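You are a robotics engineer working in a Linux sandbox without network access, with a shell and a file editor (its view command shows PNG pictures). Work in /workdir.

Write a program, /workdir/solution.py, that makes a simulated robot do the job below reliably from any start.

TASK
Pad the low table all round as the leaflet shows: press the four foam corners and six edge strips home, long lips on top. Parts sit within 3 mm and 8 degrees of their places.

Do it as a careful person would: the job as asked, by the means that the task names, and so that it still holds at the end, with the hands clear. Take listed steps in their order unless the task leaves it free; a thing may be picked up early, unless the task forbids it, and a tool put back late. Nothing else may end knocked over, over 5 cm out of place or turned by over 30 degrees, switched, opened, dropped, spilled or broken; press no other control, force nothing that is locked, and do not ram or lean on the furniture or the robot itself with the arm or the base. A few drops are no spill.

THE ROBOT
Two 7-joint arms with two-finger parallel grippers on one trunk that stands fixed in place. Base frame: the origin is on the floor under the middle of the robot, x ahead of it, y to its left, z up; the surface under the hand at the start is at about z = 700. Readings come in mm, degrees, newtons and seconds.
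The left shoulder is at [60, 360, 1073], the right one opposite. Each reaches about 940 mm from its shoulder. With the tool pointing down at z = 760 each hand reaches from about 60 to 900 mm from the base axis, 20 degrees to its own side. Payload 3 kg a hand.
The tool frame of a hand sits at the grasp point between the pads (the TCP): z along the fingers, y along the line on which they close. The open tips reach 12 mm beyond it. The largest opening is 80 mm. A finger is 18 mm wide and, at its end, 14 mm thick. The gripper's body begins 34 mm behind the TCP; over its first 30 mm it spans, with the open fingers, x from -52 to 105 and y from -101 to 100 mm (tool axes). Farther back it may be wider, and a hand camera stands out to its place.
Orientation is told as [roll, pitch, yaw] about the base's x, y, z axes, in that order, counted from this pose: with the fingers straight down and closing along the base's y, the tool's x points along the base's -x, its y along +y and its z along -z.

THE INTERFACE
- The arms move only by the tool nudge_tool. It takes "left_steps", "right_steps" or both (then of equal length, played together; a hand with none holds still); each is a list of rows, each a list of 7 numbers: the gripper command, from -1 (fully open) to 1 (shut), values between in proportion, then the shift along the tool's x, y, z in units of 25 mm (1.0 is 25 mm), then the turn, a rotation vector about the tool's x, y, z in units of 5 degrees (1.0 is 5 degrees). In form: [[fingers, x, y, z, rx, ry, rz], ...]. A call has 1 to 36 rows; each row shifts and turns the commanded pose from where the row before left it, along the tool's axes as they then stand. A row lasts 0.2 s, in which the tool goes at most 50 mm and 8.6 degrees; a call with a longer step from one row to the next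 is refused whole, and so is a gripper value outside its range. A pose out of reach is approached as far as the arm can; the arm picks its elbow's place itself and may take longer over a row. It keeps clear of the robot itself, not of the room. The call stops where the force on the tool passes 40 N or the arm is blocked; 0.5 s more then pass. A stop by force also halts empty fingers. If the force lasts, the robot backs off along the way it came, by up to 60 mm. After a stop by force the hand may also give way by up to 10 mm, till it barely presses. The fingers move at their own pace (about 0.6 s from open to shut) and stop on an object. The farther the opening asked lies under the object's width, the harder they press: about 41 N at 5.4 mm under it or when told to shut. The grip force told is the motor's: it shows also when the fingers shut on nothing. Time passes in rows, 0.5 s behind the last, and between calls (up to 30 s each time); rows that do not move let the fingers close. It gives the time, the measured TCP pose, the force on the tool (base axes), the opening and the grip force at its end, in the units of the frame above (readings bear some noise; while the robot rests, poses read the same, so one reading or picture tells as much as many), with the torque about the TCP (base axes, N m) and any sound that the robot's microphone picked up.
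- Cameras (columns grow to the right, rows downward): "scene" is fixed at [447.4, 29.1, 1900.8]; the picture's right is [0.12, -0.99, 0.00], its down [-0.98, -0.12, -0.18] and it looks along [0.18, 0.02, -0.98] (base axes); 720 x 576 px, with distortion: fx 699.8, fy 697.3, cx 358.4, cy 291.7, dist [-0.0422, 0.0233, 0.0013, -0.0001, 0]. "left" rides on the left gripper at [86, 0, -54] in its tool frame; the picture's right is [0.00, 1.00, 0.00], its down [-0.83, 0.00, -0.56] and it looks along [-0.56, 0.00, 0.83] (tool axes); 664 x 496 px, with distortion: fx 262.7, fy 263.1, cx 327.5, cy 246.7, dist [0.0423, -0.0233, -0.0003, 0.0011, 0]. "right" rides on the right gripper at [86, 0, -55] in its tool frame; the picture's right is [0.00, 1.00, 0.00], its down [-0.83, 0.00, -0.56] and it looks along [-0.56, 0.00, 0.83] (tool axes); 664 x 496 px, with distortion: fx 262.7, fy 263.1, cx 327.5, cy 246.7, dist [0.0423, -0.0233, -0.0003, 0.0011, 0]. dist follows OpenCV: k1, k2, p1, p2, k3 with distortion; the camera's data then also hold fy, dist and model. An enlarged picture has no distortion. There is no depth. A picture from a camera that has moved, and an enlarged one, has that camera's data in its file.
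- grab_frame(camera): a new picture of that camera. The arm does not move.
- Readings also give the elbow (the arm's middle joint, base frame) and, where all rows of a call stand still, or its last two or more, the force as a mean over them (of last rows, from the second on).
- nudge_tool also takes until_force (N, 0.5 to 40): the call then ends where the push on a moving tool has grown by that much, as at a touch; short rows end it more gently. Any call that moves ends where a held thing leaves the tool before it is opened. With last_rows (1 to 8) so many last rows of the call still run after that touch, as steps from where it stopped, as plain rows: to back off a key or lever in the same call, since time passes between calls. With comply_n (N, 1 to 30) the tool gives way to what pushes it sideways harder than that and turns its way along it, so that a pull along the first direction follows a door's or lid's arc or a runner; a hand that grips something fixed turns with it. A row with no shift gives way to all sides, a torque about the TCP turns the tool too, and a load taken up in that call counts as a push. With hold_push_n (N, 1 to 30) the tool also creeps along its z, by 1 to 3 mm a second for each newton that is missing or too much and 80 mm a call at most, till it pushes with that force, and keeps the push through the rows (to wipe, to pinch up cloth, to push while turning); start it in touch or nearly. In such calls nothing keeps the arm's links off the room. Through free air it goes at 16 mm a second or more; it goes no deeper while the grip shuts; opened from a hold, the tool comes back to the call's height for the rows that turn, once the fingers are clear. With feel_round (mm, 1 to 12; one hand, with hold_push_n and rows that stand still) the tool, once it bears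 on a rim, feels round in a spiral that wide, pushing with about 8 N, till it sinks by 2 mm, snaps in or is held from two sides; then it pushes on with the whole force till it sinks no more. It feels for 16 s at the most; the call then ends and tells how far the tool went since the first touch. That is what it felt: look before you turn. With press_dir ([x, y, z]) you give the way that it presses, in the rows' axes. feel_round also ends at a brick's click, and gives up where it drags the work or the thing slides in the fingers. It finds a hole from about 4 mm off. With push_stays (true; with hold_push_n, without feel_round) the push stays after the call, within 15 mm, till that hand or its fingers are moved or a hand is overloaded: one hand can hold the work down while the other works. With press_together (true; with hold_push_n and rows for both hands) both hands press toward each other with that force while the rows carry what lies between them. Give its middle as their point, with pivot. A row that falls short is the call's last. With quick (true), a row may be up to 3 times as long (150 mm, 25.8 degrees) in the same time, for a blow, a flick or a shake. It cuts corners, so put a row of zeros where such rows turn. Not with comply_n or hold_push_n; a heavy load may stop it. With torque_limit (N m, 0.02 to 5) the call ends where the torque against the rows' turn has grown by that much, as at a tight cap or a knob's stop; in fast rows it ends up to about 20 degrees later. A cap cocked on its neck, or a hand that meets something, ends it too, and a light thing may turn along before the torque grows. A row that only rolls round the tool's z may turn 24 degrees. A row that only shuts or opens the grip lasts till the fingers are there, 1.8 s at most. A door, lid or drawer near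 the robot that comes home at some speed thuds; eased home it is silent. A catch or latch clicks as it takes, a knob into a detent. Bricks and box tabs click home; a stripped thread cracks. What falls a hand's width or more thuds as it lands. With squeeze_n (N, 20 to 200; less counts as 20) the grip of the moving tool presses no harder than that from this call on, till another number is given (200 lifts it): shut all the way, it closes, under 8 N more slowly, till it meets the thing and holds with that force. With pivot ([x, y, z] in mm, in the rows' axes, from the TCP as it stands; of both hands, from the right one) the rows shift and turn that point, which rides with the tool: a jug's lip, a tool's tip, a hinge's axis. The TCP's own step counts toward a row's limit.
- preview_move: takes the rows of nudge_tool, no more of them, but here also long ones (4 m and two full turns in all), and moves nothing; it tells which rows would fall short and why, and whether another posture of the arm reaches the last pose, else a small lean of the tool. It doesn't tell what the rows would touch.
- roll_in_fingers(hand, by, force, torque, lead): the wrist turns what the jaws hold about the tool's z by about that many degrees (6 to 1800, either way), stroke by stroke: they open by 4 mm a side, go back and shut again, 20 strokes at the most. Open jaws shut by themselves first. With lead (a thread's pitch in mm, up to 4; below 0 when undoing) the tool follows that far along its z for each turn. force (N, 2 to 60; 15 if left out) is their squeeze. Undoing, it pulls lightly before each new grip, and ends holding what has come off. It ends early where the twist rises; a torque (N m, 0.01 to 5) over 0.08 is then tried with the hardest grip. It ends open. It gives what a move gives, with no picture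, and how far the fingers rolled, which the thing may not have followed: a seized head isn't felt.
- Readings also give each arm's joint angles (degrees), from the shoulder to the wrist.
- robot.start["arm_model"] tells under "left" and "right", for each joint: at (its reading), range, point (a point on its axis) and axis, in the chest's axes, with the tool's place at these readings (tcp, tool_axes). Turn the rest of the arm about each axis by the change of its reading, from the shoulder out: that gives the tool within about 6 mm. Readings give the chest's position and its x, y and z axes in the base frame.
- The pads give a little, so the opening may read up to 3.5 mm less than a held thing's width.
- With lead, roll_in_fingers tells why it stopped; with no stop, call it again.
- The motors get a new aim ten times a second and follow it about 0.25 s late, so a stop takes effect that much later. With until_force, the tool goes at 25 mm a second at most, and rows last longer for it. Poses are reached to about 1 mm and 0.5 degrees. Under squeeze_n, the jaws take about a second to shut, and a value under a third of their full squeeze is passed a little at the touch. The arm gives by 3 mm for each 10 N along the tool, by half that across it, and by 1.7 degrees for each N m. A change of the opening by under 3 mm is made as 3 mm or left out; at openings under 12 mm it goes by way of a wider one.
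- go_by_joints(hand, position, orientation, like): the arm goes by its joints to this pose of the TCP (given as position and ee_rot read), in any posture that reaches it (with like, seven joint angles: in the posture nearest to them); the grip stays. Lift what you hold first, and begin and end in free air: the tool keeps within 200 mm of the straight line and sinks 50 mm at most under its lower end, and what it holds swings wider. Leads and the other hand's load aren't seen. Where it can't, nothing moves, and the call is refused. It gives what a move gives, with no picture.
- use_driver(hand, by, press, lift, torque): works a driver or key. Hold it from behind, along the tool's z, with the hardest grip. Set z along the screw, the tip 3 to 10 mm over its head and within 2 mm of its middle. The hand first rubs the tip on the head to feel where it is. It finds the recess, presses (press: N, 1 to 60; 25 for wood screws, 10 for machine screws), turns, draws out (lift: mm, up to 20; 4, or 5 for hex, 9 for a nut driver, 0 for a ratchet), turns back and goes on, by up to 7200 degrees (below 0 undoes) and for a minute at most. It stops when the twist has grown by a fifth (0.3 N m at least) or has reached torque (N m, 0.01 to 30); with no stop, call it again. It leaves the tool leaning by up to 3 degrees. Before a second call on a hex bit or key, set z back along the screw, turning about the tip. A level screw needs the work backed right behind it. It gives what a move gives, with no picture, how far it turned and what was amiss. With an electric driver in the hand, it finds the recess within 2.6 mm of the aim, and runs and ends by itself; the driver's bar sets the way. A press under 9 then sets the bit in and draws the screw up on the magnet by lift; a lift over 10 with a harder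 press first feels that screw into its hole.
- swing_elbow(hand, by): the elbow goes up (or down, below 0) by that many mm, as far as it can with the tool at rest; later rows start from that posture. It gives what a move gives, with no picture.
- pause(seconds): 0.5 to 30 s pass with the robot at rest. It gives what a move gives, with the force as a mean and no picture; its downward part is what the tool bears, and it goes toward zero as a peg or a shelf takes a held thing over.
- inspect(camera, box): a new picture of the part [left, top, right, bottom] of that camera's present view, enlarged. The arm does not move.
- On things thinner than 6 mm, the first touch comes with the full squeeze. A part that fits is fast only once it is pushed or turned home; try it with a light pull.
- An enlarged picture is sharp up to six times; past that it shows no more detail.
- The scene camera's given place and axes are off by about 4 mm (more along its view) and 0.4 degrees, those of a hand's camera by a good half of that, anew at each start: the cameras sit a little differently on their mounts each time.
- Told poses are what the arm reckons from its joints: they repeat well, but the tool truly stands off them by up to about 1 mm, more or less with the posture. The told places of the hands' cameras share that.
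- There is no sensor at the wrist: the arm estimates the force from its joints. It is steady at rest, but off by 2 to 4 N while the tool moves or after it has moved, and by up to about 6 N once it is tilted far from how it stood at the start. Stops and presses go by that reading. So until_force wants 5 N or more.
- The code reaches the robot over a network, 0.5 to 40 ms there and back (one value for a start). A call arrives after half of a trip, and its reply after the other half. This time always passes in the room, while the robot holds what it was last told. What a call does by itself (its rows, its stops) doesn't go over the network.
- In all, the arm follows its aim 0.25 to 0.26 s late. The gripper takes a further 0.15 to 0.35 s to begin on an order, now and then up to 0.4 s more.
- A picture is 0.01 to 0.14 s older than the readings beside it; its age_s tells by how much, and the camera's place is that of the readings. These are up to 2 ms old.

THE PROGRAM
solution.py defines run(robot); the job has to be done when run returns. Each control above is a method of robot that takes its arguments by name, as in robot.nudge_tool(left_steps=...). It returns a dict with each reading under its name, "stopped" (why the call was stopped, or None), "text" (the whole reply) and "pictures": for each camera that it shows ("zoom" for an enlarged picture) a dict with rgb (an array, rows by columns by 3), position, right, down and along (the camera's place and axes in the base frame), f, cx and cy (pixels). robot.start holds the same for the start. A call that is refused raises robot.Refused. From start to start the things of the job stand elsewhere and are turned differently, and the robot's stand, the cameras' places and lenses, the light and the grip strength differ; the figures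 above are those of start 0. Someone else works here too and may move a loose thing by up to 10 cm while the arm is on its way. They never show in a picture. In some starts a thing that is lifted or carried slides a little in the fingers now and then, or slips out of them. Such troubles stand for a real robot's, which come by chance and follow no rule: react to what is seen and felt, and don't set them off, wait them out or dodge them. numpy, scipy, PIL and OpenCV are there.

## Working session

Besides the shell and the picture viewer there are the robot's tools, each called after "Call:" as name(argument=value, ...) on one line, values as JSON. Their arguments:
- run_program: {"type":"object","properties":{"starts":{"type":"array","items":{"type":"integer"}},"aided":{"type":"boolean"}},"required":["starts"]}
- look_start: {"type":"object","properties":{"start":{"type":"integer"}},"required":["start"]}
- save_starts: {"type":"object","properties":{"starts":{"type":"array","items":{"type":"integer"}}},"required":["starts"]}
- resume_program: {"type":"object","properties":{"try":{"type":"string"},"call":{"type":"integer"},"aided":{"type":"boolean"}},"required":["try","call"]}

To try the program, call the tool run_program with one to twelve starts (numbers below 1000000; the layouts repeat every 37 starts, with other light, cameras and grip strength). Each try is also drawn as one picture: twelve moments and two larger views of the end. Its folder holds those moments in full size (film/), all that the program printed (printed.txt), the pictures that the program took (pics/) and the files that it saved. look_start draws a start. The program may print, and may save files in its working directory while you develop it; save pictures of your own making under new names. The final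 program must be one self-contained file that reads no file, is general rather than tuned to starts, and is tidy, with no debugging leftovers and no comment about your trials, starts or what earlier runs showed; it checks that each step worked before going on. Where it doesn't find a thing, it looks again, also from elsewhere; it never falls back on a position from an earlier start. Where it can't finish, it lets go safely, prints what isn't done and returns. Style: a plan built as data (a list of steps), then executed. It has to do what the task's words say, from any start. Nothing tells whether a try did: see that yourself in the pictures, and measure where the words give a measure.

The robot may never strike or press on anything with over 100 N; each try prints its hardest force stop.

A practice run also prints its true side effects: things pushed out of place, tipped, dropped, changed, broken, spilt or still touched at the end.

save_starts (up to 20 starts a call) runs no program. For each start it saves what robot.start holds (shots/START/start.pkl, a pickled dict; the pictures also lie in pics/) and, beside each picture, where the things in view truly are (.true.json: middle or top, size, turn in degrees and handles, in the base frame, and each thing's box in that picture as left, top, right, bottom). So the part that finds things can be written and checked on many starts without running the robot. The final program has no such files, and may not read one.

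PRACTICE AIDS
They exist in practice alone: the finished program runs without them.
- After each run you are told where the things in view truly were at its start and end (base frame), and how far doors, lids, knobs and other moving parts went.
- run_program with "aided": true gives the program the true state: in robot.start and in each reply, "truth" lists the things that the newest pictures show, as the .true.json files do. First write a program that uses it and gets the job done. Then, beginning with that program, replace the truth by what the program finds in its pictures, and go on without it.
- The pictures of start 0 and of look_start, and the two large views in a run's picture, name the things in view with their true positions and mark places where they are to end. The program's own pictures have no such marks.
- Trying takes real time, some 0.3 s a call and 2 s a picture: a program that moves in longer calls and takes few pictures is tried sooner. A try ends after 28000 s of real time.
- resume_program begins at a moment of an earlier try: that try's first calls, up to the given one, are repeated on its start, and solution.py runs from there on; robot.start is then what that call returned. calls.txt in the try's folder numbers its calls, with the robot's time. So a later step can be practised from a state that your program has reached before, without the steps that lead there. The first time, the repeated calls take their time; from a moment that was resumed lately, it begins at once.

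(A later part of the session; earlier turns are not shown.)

View /workdir/runs/058_start427/film.png

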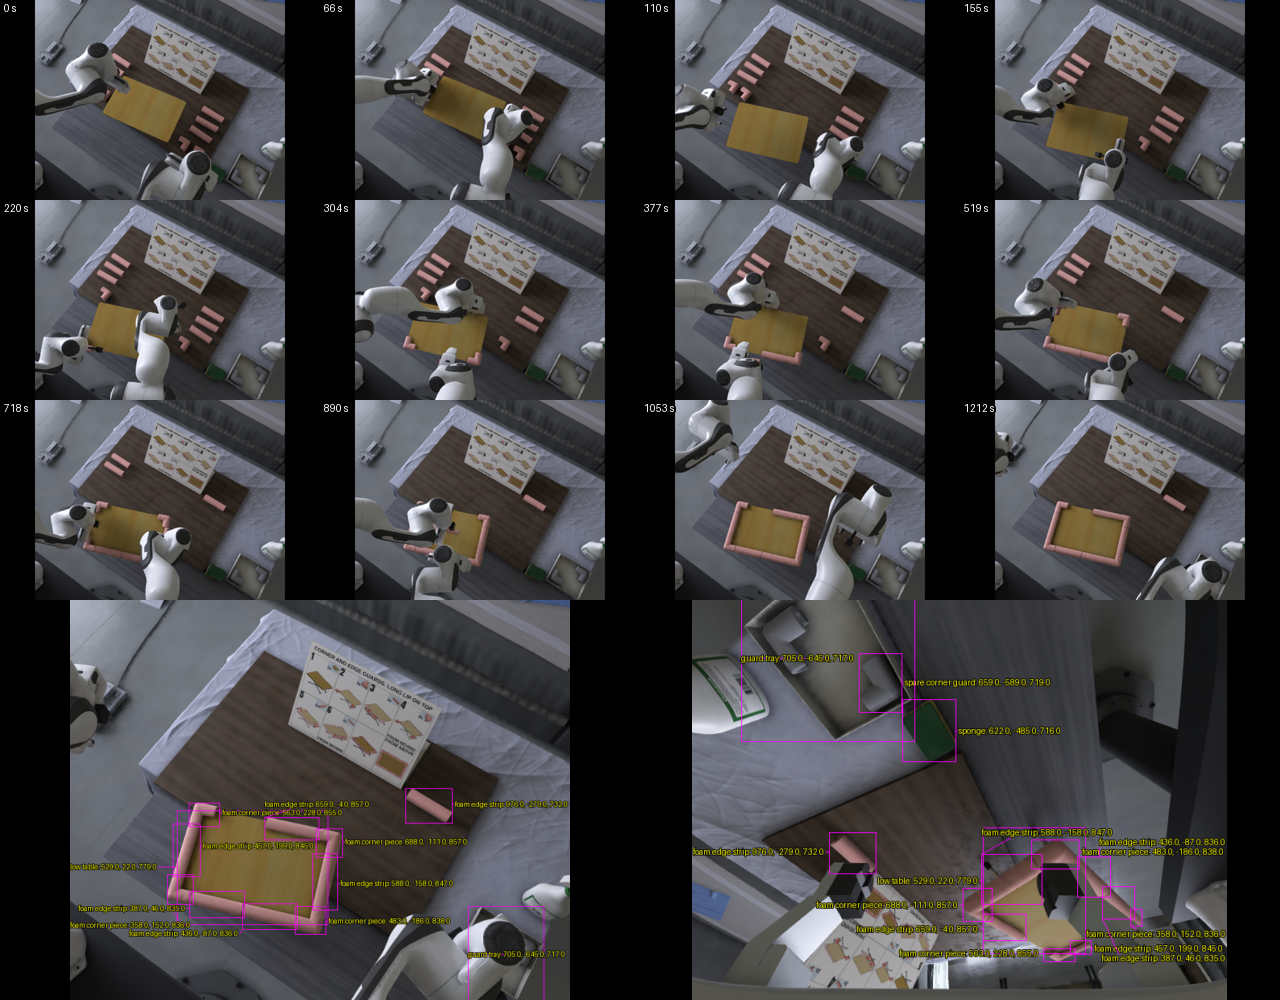

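```bash
cd /workdir; ls; wc -l src/*; cat mk.sh; cat res.py; cat hook.py
```

```text
base.py
body.py
br.sh
dev.py
e054.txt
e1.py
e10.py
e11.py
e2.py
e3.py
e4.py
e5.py
e6.py
e7.py
e8.py
e9.py
ed.py
fin.py
final_054.py
final_057.py
hook.py
inhand.sh
last.sh
lib.py
lib_old.py
mk.sh
o1.png
o1.txt
o2.txt
o312.png
off.py
pics
res.py
restore.py
runs
sheet.py
shots
show.sh
solution.py
src
src_025
src_027
src_030
src_035
src_039
src_040
src_048
src_049
src_050
src_053
src_054
src_057
start0
t1.py
t10.py
t11.py
t12.py
t12a.txt
t12b.txt
t13.py
t14.py
t15.py
t16.py
t17.py
t18.py
t19.py
t2.py
t20.py
t21.py
t22.py
t23.py
t24.py
t25.py
t26.py
t27.py
t28.py
t29.py
t3.py
t30.py
t31.py
t32.py
t33.py
t34.py
t35.py
t36.py
t37.py
t38.py
t39.py
t4.py
t40.py
t41.py
t5.py
t50.py
t51.py
t52.py
t53.py
t54.py
t55.py
t56.py
t57.py
t58.py
t59.py
t6.py
t60.py
t61.py
t62.py
t63.py
t64.py
t65.py
t66.py
t67.py
t68.py
t7.py
t70.py
t71.py
t72.py
t73.py
t8.py
t80.py
t81.py
t82.py
t83.py
t84.py
t85.py
t86.py
t87.py
t9.py
tools.py
x1.py
x10.py
x11.py
x12.py
x13.py
x2.py
x20.py
x3.py
x4.py
x5.py
x6.py
x7.py
x8.py
x9.py
    78 src/a_geometry.py
   136 src/b_arms.py
   159 src/c_body.py
   115 src/d_things.py
   238 src/e_sight.py
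    77 src/ee_search.py
    99 src/f_routes.py
   191 src/g_grips.py
   317 src/h_choices.py
   106 src/i_room.py
   749 src/j_job.py
  2265 total
#!/bin/bash
# usage: mk.sh [extra files]  -> lib.py from src, solution.py = lib + extras
cd /workdir; cat src/*.py > lib.py; cat lib.py "$@" > solution.py; python3 -c "import ast;ast.parse(open('solution.py').read())"
"""usage: res.py run look script  -> solution.py that restores the job's state at that look and runs script's test(job)"""
import sys, pickle, base64, subprocess, re
run, n, script = sys.argv[1], int(sys.argv[2]), sys.argv[3]
R = {r['n']: r for r in pickle.load(open(f'runs/{run}/rec.pkl', 'rb'))}
r = R[max(k for k in R if k <= n)]
first = next(iter(R.values()))['reading']
state = dict(r, reading=None, model=first['arm_model'], n=n)
def plain(x):
    import numpy as np
    if isinstance(x, np.ndarray): return ('A', x.tolist())
    if isinstance(x, np.generic): return x.item()
    if isinstance(x, dict): return {k: plain(v) for k, v in x.items()}
    if isinstance(x, (list, tuple)): return [plain(v) for v in x]
    return x
open('restore.py', 'w').write(f'''
def unplain(x):
    if isinstance(x, tuple): return np.array(x[1])
    if isinstance(x, dict): return {{k: unplain(v) for k, v in x.items()}}
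    if isinstance(x, list): return [unplain(v) for v in x]
    return x
STATE = unplain({plain(state)!r})
def restored(robot):
    robot.start['arm_model'] = STATE['model']
    job = Job(robot); room = job.room; H = {{h.name: h for h in job.hands}}; T = STATE['things']; job.body.n = STATE['n']
    JOB.append(job)
    for k, (p, c) in STATE['cams'].items(): room.cameras[H[k]].pose, room.cameras[H[k]].cast = p, c
    room.table = Thing('table', T[0][1])
    room.guards = [Thing(k, p, {{'table': room.table, **H}}.get(c), w and (Grip(*(w + [w[1] + 14])[:3], 0) if isinstance(w, list) else Grip(inverse(p), w, 0))) for k, p, c, w in T[2:] if k != 'leaflet']
    room.fixtures = [Thing(k, p) for k, p, c, w in T[2:] if k == 'leaflet']
    for g in room.carried_by(room.table): job.filled[min(job.seats, key=lambda s: gap(s.pose, g.pose)[0])] = g
    job.home = STATE.get('home', room.table.pose)
    for h in job.hands:
        held = room.carried_by(h)
        h.asked = STATE['asked'][h.name] if 'asked' in STATE else held[0].width - 6.5 if held else h.opening
        h.squeezing = bool(held)
    return job
def run(robot):
    try: test(restored(robot))
    except Exception: log(traceback.format_exc()); raise
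    finally: pickle.dump(REC, open('rec.pkl', 'wb'))
''')
subprocess.run(['./mk.sh', 'hook.py', 'restore.py', script])


# ---- dev hooks
import pickle, traceback
np.set_printoptions(precision=1, suppress=True, linewidth=220)
LOG = open('log.txt', 'w'); REC = []; JOB = []
def log(*a): print(*[np.round(x, 2) if isinstance(x, (float, np.floating)) else x for x in a], file=LOG, flush=True)
def six(p):
    t = untwist(p); return np.r_[t[:3], np.degrees(t[3:])]
def nameof(c): return None if c is None else getattr(c, 'name', 'table')
def truth_of(b, thing):
    c = [t for t in b.reading.get('truth', []) if thing.kind in t['name'] and 'size' in t and ('foam' in t['name'] or thing.kind == 'table')]
    if not c: return ''
    p = apply(thing.place, (0, 0, -67.2) if thing.kind == 'table' else (0, 0, 0))
    t = min(c, key=lambda t: np.linalg.norm(t['centre'] - p))
    yaw = heading(thing.place[:, 1 if thing.kind != 'table' else 0])
    return f"err {(p - t['centre']) @ thing.place[:3, :3]} dyaw {(yaw - t['yaw'] + 90) % 180 - 90:.1f} tilt {np.degrees(np.arccos(thing.place[2, 2])):.1f}/{t['tilt']}"
_call = Body.call
def call(self, control, **k):
    self.n = getattr(self, 'n', 0) + 1
    r = _call(self, control, **k)
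    heard = [l for l in r['text'].splitlines() if l.startswith('heard')]
    if control == 'go_by_joints': log(f'    #{self.n} by joints', np.array(r[k['hand'] + '_joint angles']), r['time'])
    if r['stopped'] or heard: log(f'    #{self.n}', (r['stopped'] or '')[:110], heard, r['left_ft_force'], r['right_ft_force'], *[(np.array(r[h.name + '_position'])) for h in self.hands if h.squeezing and 'left the' in (r['stopped'] or '')])
    return r
Body.call = call
_look = Room.look
def look(self, hand):
    v = _look(self, hand); v.n = self.body.n
    REC.append(dict(n=v.n, hand=hand.name, reading={k: x for k, x in self.body.reading.items() if k not in ('pictures', 'text')},
                    things=[(t.kind, t.pose, nameof(t.carrier), t.grip and (t.grip.pose, t.grip.width, t.grip.opening)) for t in self.things],
                    cams={h.name: (c.pose, c.cast) for h, c in self.cameras.items()}, asked={h.name: h.asked for h in self.body.hands}, home=JOB[0].home if JOB else None))
    return v
Room.look = look
_fit = fit; LAST = [None]; SHARES = []
def fit(*a, **k):
    LAST[0] = _fit(*a, **k); SHARES.append(LAST[0][0]); return LAST[0]
_refit = Room.refit
def refit(self, thing, views, *a, **k):
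    p = thing.pose; ok = _refit(self, thing, views, *a, **k)
    log(f'  #{self.body.n} fit', thing.kind, nameof(thing.carrier), 'ok' if ok else 'FAIL', f'{LAST[0][0]:.2f} {LAST[0][1]}', 'moved', six(inverse(p) @ thing.pose), truth_of(self.body, thing),
        f'open {thing.carrier.opening:.1f} {thing.carrier.read("gripper_force"):.1f}N gap {finger_gap(thing):.1f}' if isinstance(thing.carrier, Hand) else '')
    return ok
Room.refit = refit
def trace(name, after=None):
    f = getattr(Job, name)
    def g(self, *a, **k):
        if not JOB: JOB.append(self)
        if not after: log(f'#{getattr(self.body, "n", 0)} t={self.body.reading["time"]:.0f}', name, *[getattr(x, 'name', '') for x in a])
        try: r = f(self, *a, **k)
        except Trouble as e: log('  TROUBLE in', name, str(e)[:150]); raise
        if after: log(f'  #{self.body.n}', name, *after(self, r, *a))
        return r
    setattr(Job, name, g)
for n in ('survey', 'search', 'bring_within_reach', 'put_table_back', 'look_over', 'pad', 'recover', 'withdraw', 'park', 'set_down', 'press', 'take_off', 'draw_back', 'hand_over', 'move_table', 'carry_table'): trace(n)
trace('survey', lambda j, r: [six(c.pose) for c in j.room.cameras.values()] + [len(j.loose), j.table.pose[:3, 3], truth_of(j.body, j.table)])
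trace('choose', lambda j, r, s: r and [r[0].name, r[1].pose[:3, 3], 'grip', (GRIPS[s.kind] + HOLDS[s.kind]).index(r[2]), 'RELAY' * int(r[3])] or ['NONE'])
trace('take_places', lambda j, r, w, p, s: ['block', s.blocks.index(r[0]), truth_of(j.body, j.table)])
trace('examine', lambda j, r, h, g, grip: [r[1], truth_of(j.body, g), *SHARES[-2 * len(ROLLS[g.kind]):]])
trace('both', lambda j, r, *a: [h.force for h in j.hands] + [truth_of(j.body, j.table)])
trace('push_home', lambda j, r, h, goal, way, free: [j.snapped, 'past', (h.pose - goal)[:3, 3] @ way, 'F', h.force @ way, h.force, 'hold', j.block[0].force, 'curve', *CURVE])
trace('off_seat', lambda j, r, g, s: [r, truth_of(j.body, j.table)])
trace('close_on', lambda j, r, h, g, grip, near: ['short', (grip.pose @ r)[:3, 3], h.force])
trace('push_on', lambda j, r, g, s, v, a: ['aside', a])
trace('rest_on_top', lambda j, r, h, goal: ['dz', (h.pose - goal)[:3, 3] @ j.table.pose[:3, 2], h.force - r])
CURVE = []; _push = Job.push_home
def push_home(self, hand, goal, way, free):
    CURVE.clear(); go = hand.go
    def g(*a, **k):
        r = go(*a, **k); CURVE.append(f'{(hand.pose - goal)[:3, 3] @ way:.0f}:{(free - hand.force) @ way:.0f}' + (f'/{hand.read("ft_torque")[2]:.1f}' if (free - hand.force) @ way > 9 else '')); return r
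    hand.go = g
    try: return _push(self, hand, goal, way, free)
    finally: del hand.go
Job.push_home = push_home
_run = run
def run(robot):
    try: _run(robot)
    except Exception: log(traceback.format_exc()); raise
    finally: pickle.dump(REC, open('rec.pkl', 'wb'))
trace('line_up', lambda j, r, *a: ['aside', r])
trace('check_padding', lambda j, r: ['open', [s.name for s in j.open_seats], 'hooked', len(j.hooked)])
trace('lower', lambda j, r, *a: [h.force for h in j.hands] + [h.pose[:3, 3] for h in j.hands])
```

```bash
cd /workdir; cat src/j_job.py | head -420
```

```text
# ---------------------------------------------------------------- the job

# Places for the left hand's camera (mirrored for the right one), with the hand's yaw and pitch.
LOOKOUTS = [((600, 350, 1220), 0, 24), ((740, 480, 1130), -80, 14), ((520, 250, 1200), -50, 40),
            ((480, 430, 1120), -30, 5)]
LIP_OVER = {"strip": 18.0, "corner": 23.0}  # how far out the long lip lies over the top, the short one not yet under it
ASIDES = (-45, 45, -100, 100, -170, 170, -240, 240, -310, 310)  # how far to the side the table may be carried at a time
FIRMEST_PUSH = 30.0
ATTEMPTS = 12  # for each step of the plan
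PLAIN = {"strip": 0.96, "corner": 0.8}  # the share of its outline that fits when it is plain how a guard lies
HOOKED = 8.0  # this near to its seat a guard hangs on the edge by itself


def lookout(hand, eye, yaw, pitch):
    side = hand.arm.side
    return shift(*np.multiply(eye, (1, side, 1))) @ turn("z", yaw * side) @ turn("y", pitch) @ FINGERS_DOWN @ shift(-86, 0, 54)


class Job:
    def __init__(self, robot):
        self.body = Body(robot)
        self.hands = self.body.hands
        self.room = Room(self.body)
        self.seats = leaflet()
        self.filled = {}
        self.hooked = {}
        self.block = None
        self.home = None

    @property
    def table(self):
        return self.room.table

    @property
    def loose(self):
        return self.room.carried_by(None)

    @property
    def held(self):
        return next((guard for guard in self.room.guards if guard.carrier in self.hands), None)

    @property
    def open_seats(self):
        return [seat for seat in self.seats if seat not in self.filled]

    # ---- getting about

    def check(self, arrived):
        if not arrived:
            raise Trouble(self.body.last_stop)

    def move(self, hand, *poses, **options):
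        self.check(hand.go(*poses, **options))

    def try_travel(self, hand, goal):
        """Takes the hand to the goal if there is a free way, and tells whether there was."""
        cruise = self.table.pose[2, 3] + 95 if self.table else BENCH + 400
        way = plan_route(hand, goal, cruise, self.room.things)
        if way is not None:
            self.check(hand.follow(way))
        return way is not None

    def travel(self, hand, goal):
        for in_the_way in (self.body.other(hand), hand):
            if self.try_travel(hand, goal):
                return
            self.park(in_the_way)
        if not self.try_travel(hand, goal):
            raise Trouble(f"the {hand.name} hand has no free way")

    def park(self, hand):
        """Takes the hand out to its own side, with the elbow up."""
        side = hand.arm.side
        goal = shift(560, 500 * side, 1080) @ turn("z", -65 * side) @ FINGERS_DOWN
        if not self.try_travel(hand, goal):
            self.move(hand, raised(hand.pose, np.clip(goal[2, 3] - hand.pose[2, 3], 0, 180)))
        joints = hand.arm.reach(goal)[0][0]
        if np.abs(hand.joints - joints).max() > np.radians(25):
            self.check(hand.go_by_joints(goal, joints))

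    # ---- looking round

    def look_round(self, places):
        """Takes pictures from one lookout after the other until the table and all guards are found."""
        views = []
        for place in places:
            for hand in self.hands:
                hand.asked = hand.asked if self.room.carried_by(hand) else 80
                self.travel(hand, lookout(hand, *place))
            views += [self.room.look(hand) for hand in self.hands]
            yield views

    def survey(self):
        for views in self.look_round(LOOKOUTS):
            for view in views[-2:]:
                view.learn_cast()
            if self.room.find_table(views):
                break
        else:
            raise Trouble("the table is nowhere to be seen")
        views = views + [self.align(hand) for hand in self.hands]
        mounts = {camera: (0.3,) * 6 for camera in self.room.cameras.values()}
        fit({self.table: (10, 10, 10, 4, 4, 4), **mounts}, views, self.room.things)
        self.home = self.table.pose
        self.room.find_guards(views)
        fit({**{thing: (5, 5, 5, 1.5, 1.5, 3) for thing in [self.table, *self.loose]}, **mounts}, views, self.room.things, (4, 2))
        if any(map(self.room.missing, WANTED)):
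            self.search()
        self.room.turn_strips_alike()
        self.room.keep_off_leaflet()

    def align(self, hand):
        """Shows the camera its own open fingers against the table's top."""
        for pose in backdrop_poses(hand, self.table)[:3]:
            self.travel(hand, pose)
            view = self.room.look(hand)
            aligned = align_camera(view)
            self.park(hand)
            if aligned:
                return view
            view.camera.pose = shift()
        raise Trouble(f"the {hand.name} camera does not see its own fingers")

    def search(self):
        """Finds the table and the loose guards anew."""
        for views in self.look_round(LOOKOUTS):
            if self.room.find_table(views):
                for guard in self.loose:
                    if not self.room.refit(guard, views, (3, 3, 3, 1, 1, 3), (6, 3, 2)):
                        self.room.guards.remove(guard)
                for seat in self.open_seats[:1]:
                    self.check_seat(seat, views)
                self.room.find_guards(views)
                if len(views) > 2:
                    self.room.find_guards(views, any_attitude=True)
                if not any(map(self.room.missing, WANTED)):
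                    return

    def check_seat(self, seat, views):
        """Sees whether a guard that has left the fingers has stayed on the edge."""
        if seat.tried and seat not in self.hooked and self.room.missing(seat.kind):
            guard = Thing(seat.kind, seat.pose, self.table, seat.tried[-1][1])
            self.room.guards.append(guard)
            if self.room.refit(guard, views, (4, 4, 3, 4, 8, 4), (6, 3, 2)) and self.hangs(guard, seat):
                self.hooked[seat], seat.pressed = guard, False
            else:
                self.room.guards.remove(guard)

    # ---- carrying the table

    def carry_table(self, goal):
        """Lifts the table between both hands and sets it down at the goal."""
        poses = best_bearing(self.hands, self.table.pose, goal, self.filled, self.room.fixtures)[1]
        if poses is None:
            raise Trouble("the hands cannot carry the table there")
        for hand, pose in zip(self.hands, poses):
            hand.asked = 70
            self.travel(hand, raised(backed_off(pose, 20), 70))
        self.follow_table([self.room.look(hand) for hand in self.hands], 8)
        for hand, pose in zip(self.hands, poses):
            self.move(hand, backed_off(pose, 20), step=8, until_force=12)
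        unloaded = [hand.force for hand in self.hands]
        try:
            self.both([backed_off(pose, -1.5) for pose in poses], step=3)
            if min((hand.force - free) @ outward(hand.pose) for hand, free in zip(self.hands, unloaded)) < 4:
                raise Trouble("the hands have not met the table's edges")
            self.lift_across(goal)
        finally:
            for hand in self.hands:
                self.move(hand, backed_off(hand.pose, 25), step=3)
            for hand in self.hands:
                self.move(hand, raised(hand.pose, 35), step=5, until_force=6)
                self.move(hand, raised(hand.pose, 95))
        self.follow_table([self.room.look(hand) for hand in self.hands], 30)

    def lift_across(self, goal):
        before, level = self.table.pose, self.hands[0].pose[2, 3]
        try:
            self.both([raised(hand.pose, 55) for hand in self.hands], step=5)
            for guard in self.loose:
                guard.pose = goal @ inverse(before) @ guard.pose if on_top(self.table, guard.pose) else guard.pose
            self.table.pose = goal
            self.both([goal @ inverse(before) @ hand.pose for hand in self.hands], step=8, pivot=before)
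        finally:
            self.lower(self.hands[0].pose[2, 3] - level + 16)

    def lower(self, by):
        """Lowers the hands that bear the table, at most until one of them comes down on its top."""
        goals = {hand: raised(hand.pose, -by) for hand in self.hands}
        for _ in range(3):
            ways = {hand: [between(hand.pose, goal, (k + 1) / 18) for k in range(18)] for hand, goal in goals.items()}
            if self.body.play(ways, until_force=13):
                break

    def both(self, goals, step, pivot=shift()):
        """Moves both hands at once to their goals, turning about the pivot."""
        count = int(np.ceil(max(gap(hand.pose, goal)[0] for hand, goal in zip(self.hands, goals)) / step))
        ways = {hand: [between(pivot, goal @ inverse(hand.pose) @ pivot, (k + 1) / count) @ inverse(pivot) @ hand.pose
                       for k in range(count)] for hand, goal in zip(self.hands, goals)}
        self.check(self.body.play(ways))
        if max(gap(hand.pose, goal)[0] for hand, goal in zip(self.hands, goals)) > 10:
            raise Trouble("the hands have fallen short")

    def move_table(self, asides):
        """Carries the table to where the work goes best, and tells whether that is a new place."""
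        goal = best_work_place(self.hands, self.open_seats, self.filled, self.loose, self.table, self.room.fixtures, asides)
        elsewhere = max(gap(goal, self.table.pose)) > 1
        if elsewhere:
            self.carry_table(goal)
        return elsewhere

    def bring_within_reach(self):
        sides = [guard.pose[1, 3] for guard in self.loose]
        off_centre = 0.4 * (min(sides) + max(sides)) - self.table.pose[1, 3]
        self.move_table([off_centre * (abs(off_centre) > 25)])

    def put_table_back(self):
        for _ in range(3):
            if self.open_seats or not out_of_place(self.table.pose, self.home):
                return
            self.carry_table(way_home(self.hands, self.table.pose, self.home, self.filled, self.room.fixtures))
        raise Trouble("the table is not back in its place")

    # ---- taking a guard

    def choose(self, seat):
        """The hand, the guard and the grip for this seat, and whether the guard is set down on the way; or None."""
        fixed = [thing for thing in self.room.things if thing not in self.loose]
        now = {(hand, guard): rate_pick(hand, guard, self.room.things) + RELAY * (not on_top(self.table, guard.pose))
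               for hand, guard in itertools.product(self.hands, self.loose)}
        later = {pair: rate_pick(*pair, fixed) for pair in now}
        cost, *choice = share_out(self.hands, self.open_seats, self.loose, self.table, self.room.fixtures,
                                  lambda each, *pair: (now if each is seat else later)[pair])[0]
        if cost < OUT_OF_QUESTION:
            return choice
        return self.choose_hold([guard for guard in self.loose if guard.kind == seat.kind
                                 and all(np.isinf(now[hand, guard]).all() for hand in self.hands)])

    def choose_hold(self, guards):
        """Like choose, for standing one of these guards on the table's top."""
        for guard in sorted(guards, key=lambda each: not on_top(self.table, each.pose)):
            found = best_hold(self.hands, guard, self.table, self.room.things)
            if found:
                return found[0], guard, found[1], True
        return None

    def close_ups(self, hand, guard, grip):
        """Pictures of the guard from the camera's side of the grip, and then from the opposite side."""
        tool, strip = guard.pose @ grip.pose, guard.kind == "strip"
        options = list(itertools.product((70, 35, 0) if strip else [0], (0, 20, -20), (0, 25)))
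        reached = False
        for yaw in heading(tool[:, 1]) + np.array([-90, 90]):
            poses = [shift(*guard.pose[:3, 3] + 145 * UP) @ turn("z", yaw) @ shift(-beyond) @ turn("x", lean)
                     @ turn("y", pitch) @ FINGERS_DOWN for beyond, lean, pitch in options]
            poses = [pose for pose, cost in zip(poses, ease(hand, poses, self.room.things, 80)[1]) if cost < 0.7]
            if poses and self.try_travel(hand, poses[0]):
                reached = True
                yield self.room.look(hand)
        if not reached:
            yield self.room.look(hand)

    def examine(self, hand, guard, grip):
        """Looks at the guard until it is plain how it lies; returns a picture, and whether it lies as was thought."""
        self.travel(hand, raised(guard.pose @ grip.pose, 135))
        views, found = [], []
        for view in self.close_ups(hand, guard, grip):
            views.append(view)
            fits = self.room.identify(guard.kind, guard.pose, [view], instead_of=guard)
            found += fits
            if fits and fits[0][0] > PLAIN[guard.kind] and all(fits[0][0] > share + 0.08 for share, _ in fits[1:]):
                break
        if all(share < 0.8 for share, _ in found):
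            found += self.room.identify(guard.kind, guard.pose, views, instead_of=guard, any_attitude=True)
        if not found:
            self.room.guards.remove(guard)
            raise Trouble(f"the {guard.kind} is not where it was")
        before = guard.pose
        guard.pose = max(found, key=lambda each: each[0] + 0.04 * (gap(each[1].pose, before)[1] < 25))[1].pose
        return views[0], gap(guard.pose, before)[1] < 25

    def make_way(self, seat):
        """Like choose, but moves the table if need be; a guard that seems out of reach as it lies is counted as upright."""
        guards = [guard for guard in self.loose if guard.kind == seat.kind]
        choice = guards and self.choose(seat)
        if guards and not choice and self.move_table(ASIDES):
            choice = self.choose(seat)
        choice = choice or self.choose_hold([guard for guard in guards if not on_top(self.table, guard.pose)])
        if not choice and not all(guard.upright for guard in guards):
            for guard in guards:
                guard.pose = self.room.levelled(guard.pose)
            return self.make_way(seat)
        return choice

    def fetch(self, seat):
        """Lifts a guard for this seat; returns it, and whether it has to be set down on the way."""
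        for _ in range(5):
            choice = self.make_way(seat)
            if not choice:
                break
            hand, guard, grip, relayed = choice
            hand.asked = grip.opening
            view, as_thought = self.examine(hand, guard, grip)
            if as_thought:
                self.pick(hand, guard, grip, view)
                return guard, relayed
        raise Trouble(f"no {seat.kind} can be brought there")

    def pick(self, hand, guard, grip, view):
        if gap(hand.pose, guard.pose @ grip.pose)[1] > 45:
            self.travel(hand, raised(guard.pose @ grip.pose, 135))
        self.move(hand, raised(guard.pose @ grip.pose, 135), raised(guard.pose @ grip.pose, 35))
        if not self.room.refit(guard, [view, self.room.look(hand)], (8, 8, 8, 1.5, 1.5, 6)):
            self.room.guards.remove(guard)
            raise Trouble(f"the {guard.kind} is not where it was")
        in_hand = self.close_on(hand, guard, grip, raised(guard.pose @ grip.pose, 22))
        guard.carrier, guard.pose, guard.grip, guard.missed = hand, in_hand, grip, []
        self.move(hand, raised(hand.pose, 20), step=5)
        self.move(hand, raised(hand.pose, 70))
        self.feel_grip(guard)

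    def close_on(self, hand, guard, grip, near):
        """Sets the fingers round the guard, as deep as they get without pressing on anything, and shuts them."""
        goal = guard.place @ grip.pose
        hand.go(near, step=5, until_force=10)
        free = hand.force
        if hand.go(goal, step=5, until_force=10):
            hand.settle(goal, until_force=10)
        if np.linalg.norm(hand.force - free) > 6:
            hand.give_way(free)
            hand.go(hand.pose @ shift(z=-1.5))
        short = (inverse(hand.pose) @ goal)[:3, 3]
        if np.hypot(*short[:2]) > 2 + short[2] / 2 or short[2] > (4 if grip in GRIPS[guard.kind] else 14):
            hand.go(near, step=5)
            guard.missed.append(grip)
            raise Trouble(f"the fingers do not get round the {guard.kind}")
        hand.squeeze_to(grip.squeezed)
        return shift(z=short[2]) @ inverse(grip.pose)

    def hand_over(self, guard, meeting, grip):
        """Gives a guard to the other hand, which takes it by the long lip."""
        giver, taker = guard.carrier, self.body.other(guard.carrier)
        taker.asked = grip.opening
        self.park(taker)
        self.travel(giver, meeting @ inverse(guard.pose))
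        self.check_grip(guard, self.room.look(giver))
        self.travel(taker, guard.place @ grip.pose @ shift(z=-STAND_OFF))
        views = [self.room.look(taker)]
        self.move(taker, guard.place @ grip.pose @ shift(z=-50), step=12)
        if not self.room.refit(guard, views + [self.room.look(taker)], (3, 3, 3, 4, 4, 4), (20, 10, 5, 3, 2)):
            raise Trouble(f"the {guard.kind} is not seen in the fingers")
        in_hand = self.close_on(taker, guard, grip, guard.place @ grip.pose @ shift(z=-35))
        giver.release(guard.grip)
        guard.carrier, guard.pose, guard.grip = taker, in_hand, grip
        taker.squeeze_to(taker.asked)
        self.move(giver, giver.pose @ shift(z=-STAND_OFF), step=10)
        self.park(giver)
        self.check_grip(guard, self.room.look(taker))

    def feel_grip(self, guard):
        if guard.carrier.lost_hold():
            raise Trouble(f"the {guard.kind} is not in the fingers")

    def check_grip(self, guard, view):
        self.feel_grip(guard)
        self.room.refit(guard, [view], (3, 3, 3, 6, 6, 6), (20, 10, 5, 3, 2))

    def let_go(self, guard, carrier, pose, wider=0):
        hand = guard.carrier
        hand.release(guard.grip, wider)
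        guard.carrier, guard.pose = carrier, pose
        clear = hand.pose @ shift(z=-20)
        self.move(hand, clear, raised(clear, HOVER - 20), step=10)

    def set_down(self, guard):
        """Stands the guard on the table's top, so that it can be taken from there to the next seat."""
        others = [thing for thing in self.room.things if thing is not guard]
        spots = spots_on(self.table, guard.kind, others)
        if np.isinf(rate_spots(guard.carrier, spots, inverse(guard.pose), others)).all():
            cost, *handover = plan_handover(guard.carrier, guard.grip, guard.kind, self.table, others)
            if np.isfinite(cost):
                self.hand_over(guard, *handover)
        hand, tool = guard.carrier, inverse(guard.pose)
        for goals in (spots, slanted(spots, guard.kind, tool, guard.grip.opening)):
            cost = rate_spots(hand, goals, tool, others)
            if np.isfinite(cost).any():
                break
        else:
            raise Trouble(f"there is no room to set the {guard.kind} down")
        usable = np.flatnonzero(np.isfinite(cost))
        seat = next(seat for seat in self.open_seats if seat.kind == guard.kind)
        cost[usable] += rate_onward(self.hands, spots[usable], seat, self.table, self.room.fixtures, others)
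        best = np.argmin(cost + [(gap(guard.place, goal)[1] / 150) ** 2 for goal in goals])
        self.travel(hand, raised(goals[best] @ tool, 45))
        self.check_grip(guard, self.room.look(hand))
        goal = goals[best] @ inverse(guard.pose)
        self.move(hand, raised(goal, 12), step=10)
        hand.go(raised(goal, -14), step=2, until_force=6)
        hand.go(raised(hand.pose, 1.5))
        self.let_go(guard, None, spots[best], wider=12)

    # ---- pressing it on

    def aim(self, guard, seat, out, up, aside=0.0):
        return seat.at(self.table, out, up) @ shift(y=aside) @ inverse(guard.pose)

    def best_block(self, hand, blocks, other_postures):
        things = [thing for thing in self.room.things if thing.carrier not in self.hands]
        cost = rate_blocks(hand, blocks, other_postures, self.table, things, 12).max(axis=0)
        if not np.isfinite(cost.min()):
            raise Trouble(f"there is no room for the {hand.name} hand at the table's edge")
        return blocks[cost.argmin()]

    def take_places(self, worker, poses, seat):
        """Brings the working hand to the last of its poses, and the other hand over the opposite edge."""
        backer = self.body.other(worker)
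        block = self.best_block(backer, seat.blocks, worker.arm.reach(poses)[0])
        backer.asked = block.opening
        places = [(backer, block.at(self.table, 8, HOVER)), (worker, poses[-1])]
```

```bash
cd /workdir; sed -n 420,749p src/j_job.py
```

```text
        places = [(backer, block.at(self.table, 8, HOVER)), (worker, poses[-1])]
        for first, second in (places, places[::-1]):
            self.travel(*first)
            if self.try_travel(*second):
                break
            self.park(first[0])
        else:
            raise Trouble("the hands are in each other's way")
        return block, self.look_with_both(worker, 20)

    def look_with_both(self, worker, within):
        """Finds the table and what the working hand holds; returns that hand's picture."""
        views = [self.room.look(self.body.other(worker)), self.room.look(worker)]
        for guard in self.room.carried_by(worker):
            self.check_grip(guard, views[1])
        self.follow_table(views, within)
        return views[1]

    def start_backing(self, hand, block):
        """Sets the fingers behind the edge, so that the table cannot slide away from a push."""
        self.block = hand, block
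        self.move(hand, block.at(self.table, 8, 35))
        self.move(hand, block.at(self.table, 8), block.at(self.table, 2), step=5, until_force=10)
        hand.settle(block.at(self.table))

    def stop_backing(self):
        (hand, block), self.block = self.block, None
        self.move(hand, shift(*8 * self.table.pose[:3, :3] @ block.outward) @ hand.pose, step=4)
        self.move(hand, raised(hand.pose, HOVER))

    def follow_table(self, views, within):
        before = self.table.pose
        if not self.room.find_table(views) or gap(before, self.table.pose)[0] > within:
            raise Trouble("the table is not where it was")

    def look_at_seat(self, guard, seat, views):
        """Adds a picture to those taken on the way to the seat, and corrects the grip and the table's pose."""
        views.append(self.room.look(guard.carrier))
        self.check_grip(guard, views[-1])
        if not self.room.refit(self.table, views, (4, 4, 1.5, 0.5, 0.5, 1.5), focus=seat.at(self.table)[:3, 3]):
            raise Trouble("the table has moved")

    def stop_at(self, guard, seat, views, out, aside=0.0):
        """Holds the guard this far outside its seat and just over the table's top, and looks."""
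        if finger_gap(guard) < -3.5:
            raise Trouble(f"the {seat.kind} has tipped in the fingers")
        pose = self.aim(guard, seat, out, max(2.5, 1.5 - finger_gap(guard)), aside)
        if guard.carrier.go(pose, step=5, until_force=10):
            guard.carrier.settle(pose, until_force=10)
        self.look_at_seat(guard, seat, views)

    def line_up(self, guard, seat, view, aside):
        """Brings the long lip over the table's top, correcting by a picture at each stop; returns how far aside.

        A strip whose end rides up on a neighbour pivots in the fingers; it is then tried a little farther from that one.
        """
        outside, views = OUTSIDE[seat.kind], [view]
        self.move(guard.carrier, self.aim(guard, seat, outside, 30), step=12, until_force=10)
        self.look_at_seat(guard, seat, views)
        self.stop_at(guard, seat, views, outside, aside)
        for step in (2.0, 1.5, 1.0, 0.7):
            self.stop_at(guard, seat, views, outside - 11, aside)
            before = guard.pose
            self.stop_at(guard, seat, views, LIP_OVER[seat.kind], aside)
            pivot = np.degrees(untwist(inverse(before) @ guard.pose)[3])
            if seat.kind == "corner" or abs(pivot) < 2:
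                break
            aside = self.off_seat(guard, seat)[1] - np.sign(pivot) * step
        return aside

    def rest_on_top(self, hand, goal):
        """Lowers the long lip until it bears lightly on the table's top."""
        free, up = hand.force, self.table.pose[:3, 2]
        hand.go(goal, step=1, until_force=10)
        for _ in range(5):
            if (hand.force - free) @ up > 4.5:
                break
            hand.go(shift(*-up) @ hand.pose)
        hand.go(shift(*0.3 * max((hand.force - free) @ up - 3.5, 0) * up) @ hand.pose)
        return free

    def push_home(self, hand, goal, way, free):
        """Pushes to the goal and on, until a snap is heard or the push is firm."""
        hand.go(shift(*((goal - hand.pose)[:3, 3] @ way - 9) * way) @ hand.pose, step=1.5, until_force=12)
        for _ in range(32):
            far = (hand.pose - goal)[:3, 3] @ way > 18
            if self.body.snaps or far or hand.lost_hold() or (free - hand.force) @ way > FIRMEST_PUSH:
                break
            hand.go(shift(*1.5 * way) @ hand.pose, step=0.8)
        hand.give_way(free)

    @property
    def snapped(self):
        return self.body.snaps > 0

    @property
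    def popped(self):
        return self.body.snaps < 0

    def bring_to(self, seat):
        """Brings a guard, firmly held, over the seat; returns it, the other hand's block and a picture."""
        for _ in range(4):
            guard, relayed = self.fetch(seat)
            if not relayed:
                seat.tried.append((guard.carrier, guard.grip))
                block, view = self.take_places(guard.carrier, [self.aim(guard, seat, *stop) for stop in stops_at(seat)], seat)
                if not slid(guard):
                    return guard, block, view
            self.set_down(guard)
        raise Trouble(f"the {seat.kind} keeps sliding in the fingers")

    def push_on(self, guard, seat, view, aside):
        aside = self.line_up(guard, seat, view, aside)
        free = self.rest_on_top(guard.carrier, self.aim(guard, seat, LIP_OVER[seat.kind], 0, aside))
        self.push_home(guard.carrier, self.aim(guard, seat, 0, 0), seat.at(self.table)[:3, 0], free)

    def off_seat(self, guard, seat):
        return apply(inverse(seat.at(self.table)), guard.place[:3, 3])

    def hangs(self, guard, seat, within=HOOKED):
        return np.linalg.norm(self.off_seat(guard, seat)) < within

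    def draw_back(self, guard, seat):
        """Draws the guard off the edge; returns a picture taken from there."""
        hand, way = guard.carrier, seat.at(self.table)[:3, 0]
        hand.go(shift(*((self.aim(guard, seat, OUTSIDE[seat.kind], 0) - hand.pose)[:3, 3] @ way) * way) @ hand.pose, step=3)
        return self.look_with_both(hand, 80)

    def offer(self, seat):
        """Pushes a guard onto the table's edge and lets go of it."""
        guard, block, view = self.bring_to(seat)
        hand, aside = guard.carrier, 0.0
        for _ in range(3):
            self.start_backing(self.body.other(hand), block)
            try:
                self.push_on(guard, seat, view, aside)
            except Trouble as trouble:
                print(f"{seat.name}: {trouble}")
            if self.snapped or hand.lost_hold():
                break
            self.stop_backing()
            self.look_with_both(hand, 80)
            depth, along, _ = self.off_seat(guard, seat)
            if seat.neighbour and depth > -3:
                aside += seat.neighbour * np.clip(-seat.neighbour * along, 2, 5)
            elif self.hangs(guard, seat):
                break
            elif seat.kind == "strip":
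                aside -= np.clip(along, -4, 4)
            view = self.draw_back(guard, seat)
            if self.hangs(guard, seat):
                break
            if self.popped:
                raise Trouble("a guard has popped off")
            if slid(guard):
                raise Trouble(f"the {seat.kind} has slid in the fingers")
        else:
            raise Trouble(f"the {seat.kind} does not go onto the edge")
        self.leave_on_edge(guard, seat)

    def leave_on_edge(self, guard, seat):
        self.hooked[seat], seat.pressed = guard, False
        self.let_go(guard, self.table, inverse(self.table.pose) @ guard.place)
        self.note_snap(seat)
        if seat in self.hooked:
            self.find_hooked(seat, [self.room.look(seat.worker)])

    def note_snap(self, seat):
        if self.snapped:
            self.body.snaps -= 1
            self.filled[seat] = self.hooked.pop(seat)
            self.filled[seat].pose = seat.pose

    def find_hooked(self, seat, views):
        guard = self.hooked[seat]
        if not self.room.refit(guard, views, (6, 4, 3, 4, 8, 4)) or not self.hangs(guard, seat, 2 * HOOKED):
            self.room.guards.remove(self.hooked.pop(seat))
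            raise Trouble(f"the {seat.kind} has come off the edge")

    def press(self, seat, hand):
        """Presses a guard that hangs on the edge home with the empty fingers."""
        presses = blocks_behind(seat.kind, seat.pose, table_with(Thing("table", shift()), [*seat.earlier, seat]))
        if self.block:
            self.stop_backing()
        press = self.best_block(hand, presses, [self.body.other(hand).joints])
        hand.asked = press.opening
        block, view = self.take_places(hand, [press.at(self.table), press.at(self.table, 20, HOVER)], seat)
        self.find_hooked(seat, [view])
        self.start_backing(self.body.other(hand), block)
        self.move(hand, press.at(self.table, 20, 35))
        self.move(hand, press.at(self.table, 20), step=5, until_force=10)
        way = seat.at(self.table)[:3, 0]
        self.push_home(hand, press.at(self.table, -1.2), way, hand.force)
        self.note_snap(seat)
        self.move(hand, shift(*-10 * way) @ hand.pose, step=4)
        self.move(hand, raised(hand.pose, HOVER))
        if seat in self.hooked:
            raise Trouble(f"the {seat.kind} has not snapped on")

    def take_off(self, seat, hand):
        """Takes back a guard that hangs on the edge but does not snap on, and stands it on the table's top."""
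        guard = self.hooked[seat]
        hand.asked = guard.grip.opening
        self.take_places(hand, [guard.place @ guard.grip.pose, raised(guard.place @ guard.grip.pose, HOVER)], seat)
        self.move(hand, raised(guard.place @ guard.grip.pose, 40))
        self.find_hooked(seat, [self.room.look(hand)])
        in_hand = self.close_on(hand, guard, guard.grip, raised(guard.place @ guard.grip.pose, 22))
        guard.carrier, guard.pose = hand, in_hand
        del self.hooked[seat]
        if not self.snapped:
            self.draw_back(guard, seat)
        if self.snapped or self.hangs(guard, seat):
            self.leave_on_edge(guard, seat)
        else:
            self.set_down(guard)

    def fill(self, seat):
        for hand in self.hands:
            if abs(np.degrees(hand.joints[2])) > 35 and not self.room.carried_by(hand):
                self.park(hand)
        if seat in self.hooked:
            self.note_snap(seat)
        if seat in self.hooked and seat.pressed:
            seat.pressed = False
            self.take_off(seat, seat.worker)
        if seat not in self.filled and seat not in self.hooked and not self.popped:
            self.offer(seat)
        if seat in self.hooked and not self.popped:
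            seat.pressed = True
            self.press(seat, seat.worker)
        if self.block:
            self.stop_backing()
        if self.popped:
            raise Trouble("a guard has popped off")
        self.look_with_both(seat.worker, 40)

    def pad(self, seat):
        """Puts a guard on this seat, and first on any earlier one from which the guard has come off again."""
        for each in self.seats[:self.seats.index(seat) + 1]:
            if each not in self.filled:
                self.fill(each)

    def check_padding(self):
        """Looks whether the guards still sit on their seats; one that does not counts as hanging there or as lost."""
        unseen = list(self.filled)
        for views in self.look_round(LOOKOUTS):
            self.follow_table(views, 40)
            unseen = [seat for seat in unseen if not self.room.refit(self.filled[seat], views, (1,) * 6, (3, 2))]
            if not unseen:
                break
        self.body.snaps = max(self.body.snaps, 0)
        off = {seat: self.filled.pop(seat) for seat in unseen if self.room.in_sight(self.filled[seat], views)}
        for seat, guard in off.items():
            seat.come_after([*self.filled, *self.hooked])
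            if self.room.refit(guard, views, (6, 6, 3, 4, 8, 4)) and self.hangs(guard, seat, 2 * HOOKED):
                self.hooked[seat], seat.pressed = guard, False
            else:
                self.room.guards.remove(guard)

    def look_over(self):
        self.pad(self.seats[-1])
        self.put_table_back()
        self.check_padding()
        if self.open_seats:
            raise Trouble("not in place: " + ", ".join(seat.name for seat in self.open_seats))

    # ---- ending a step that went wrong, and the job

    def free_hands(self):
        if self.block:
            self.stop_backing()
        if self.held and self.snapped:
            self.leave_on_edge(self.held, self.open_seats[0])
        for hand in self.hands:
            if hand.lost_hold():
                hand.open_to(80)
                self.room.guards = [guard for guard in self.room.guards if guard.carrier is not hand]
        if self.held:
            self.set_down(self.held)

    def recover(self):
        self.free_hands()
        if self.popped:
            self.check_padding()
        if self.table:
            self.search()

    def lay_on_top(self):
        """Lays a guard that cannot be stood upright on the table's top as it is held."""
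        guard = self.held
        if guard:
            hand = guard.carrier
            over_middle = shift(*(self.table.pose - guard.place)[:3, 3]) @ hand.pose
            self.travel(hand, raised(over_middle, 120))
            hand.go(raised(over_middle, 15), step=5, until_force=6)
            self.let_go(guard, None, guard.place)

    def give_up(self):
        for step in (self.free_hands, self.lay_on_top, self.withdraw):
            try:
                step()
            except Trouble as trouble:
                print(f"while giving up: {trouble}")

    def withdraw(self):
        for hand in self.hands:
            self.park(hand)


def run(robot):
    job = Job(robot)
    plan = [("find the table and the guards", job.survey, ()),
            ("bring the table within reach", job.bring_within_reach, ()),
            *((f"press on {seat.name}", job.pad, (seat,)) for seat in job.seats),
            ("put the table back", job.put_table_back, ()),
            ("look the padding over", job.look_over, ()),
            ("take the hands away", job.withdraw, ())]
    for number, (what, step, arguments) in enumerate(plan):
        for attempt in range(ATTEMPTS):
            try:
                if attempt:
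                    job.recover()
                step(*arguments)
                break
            except Trouble as trouble:
                print(f"{what}: {trouble}")
        else:
            job.give_up()
            print("Not done:", "; ".join(what for what, *_ in plan[number:]))
            return
```

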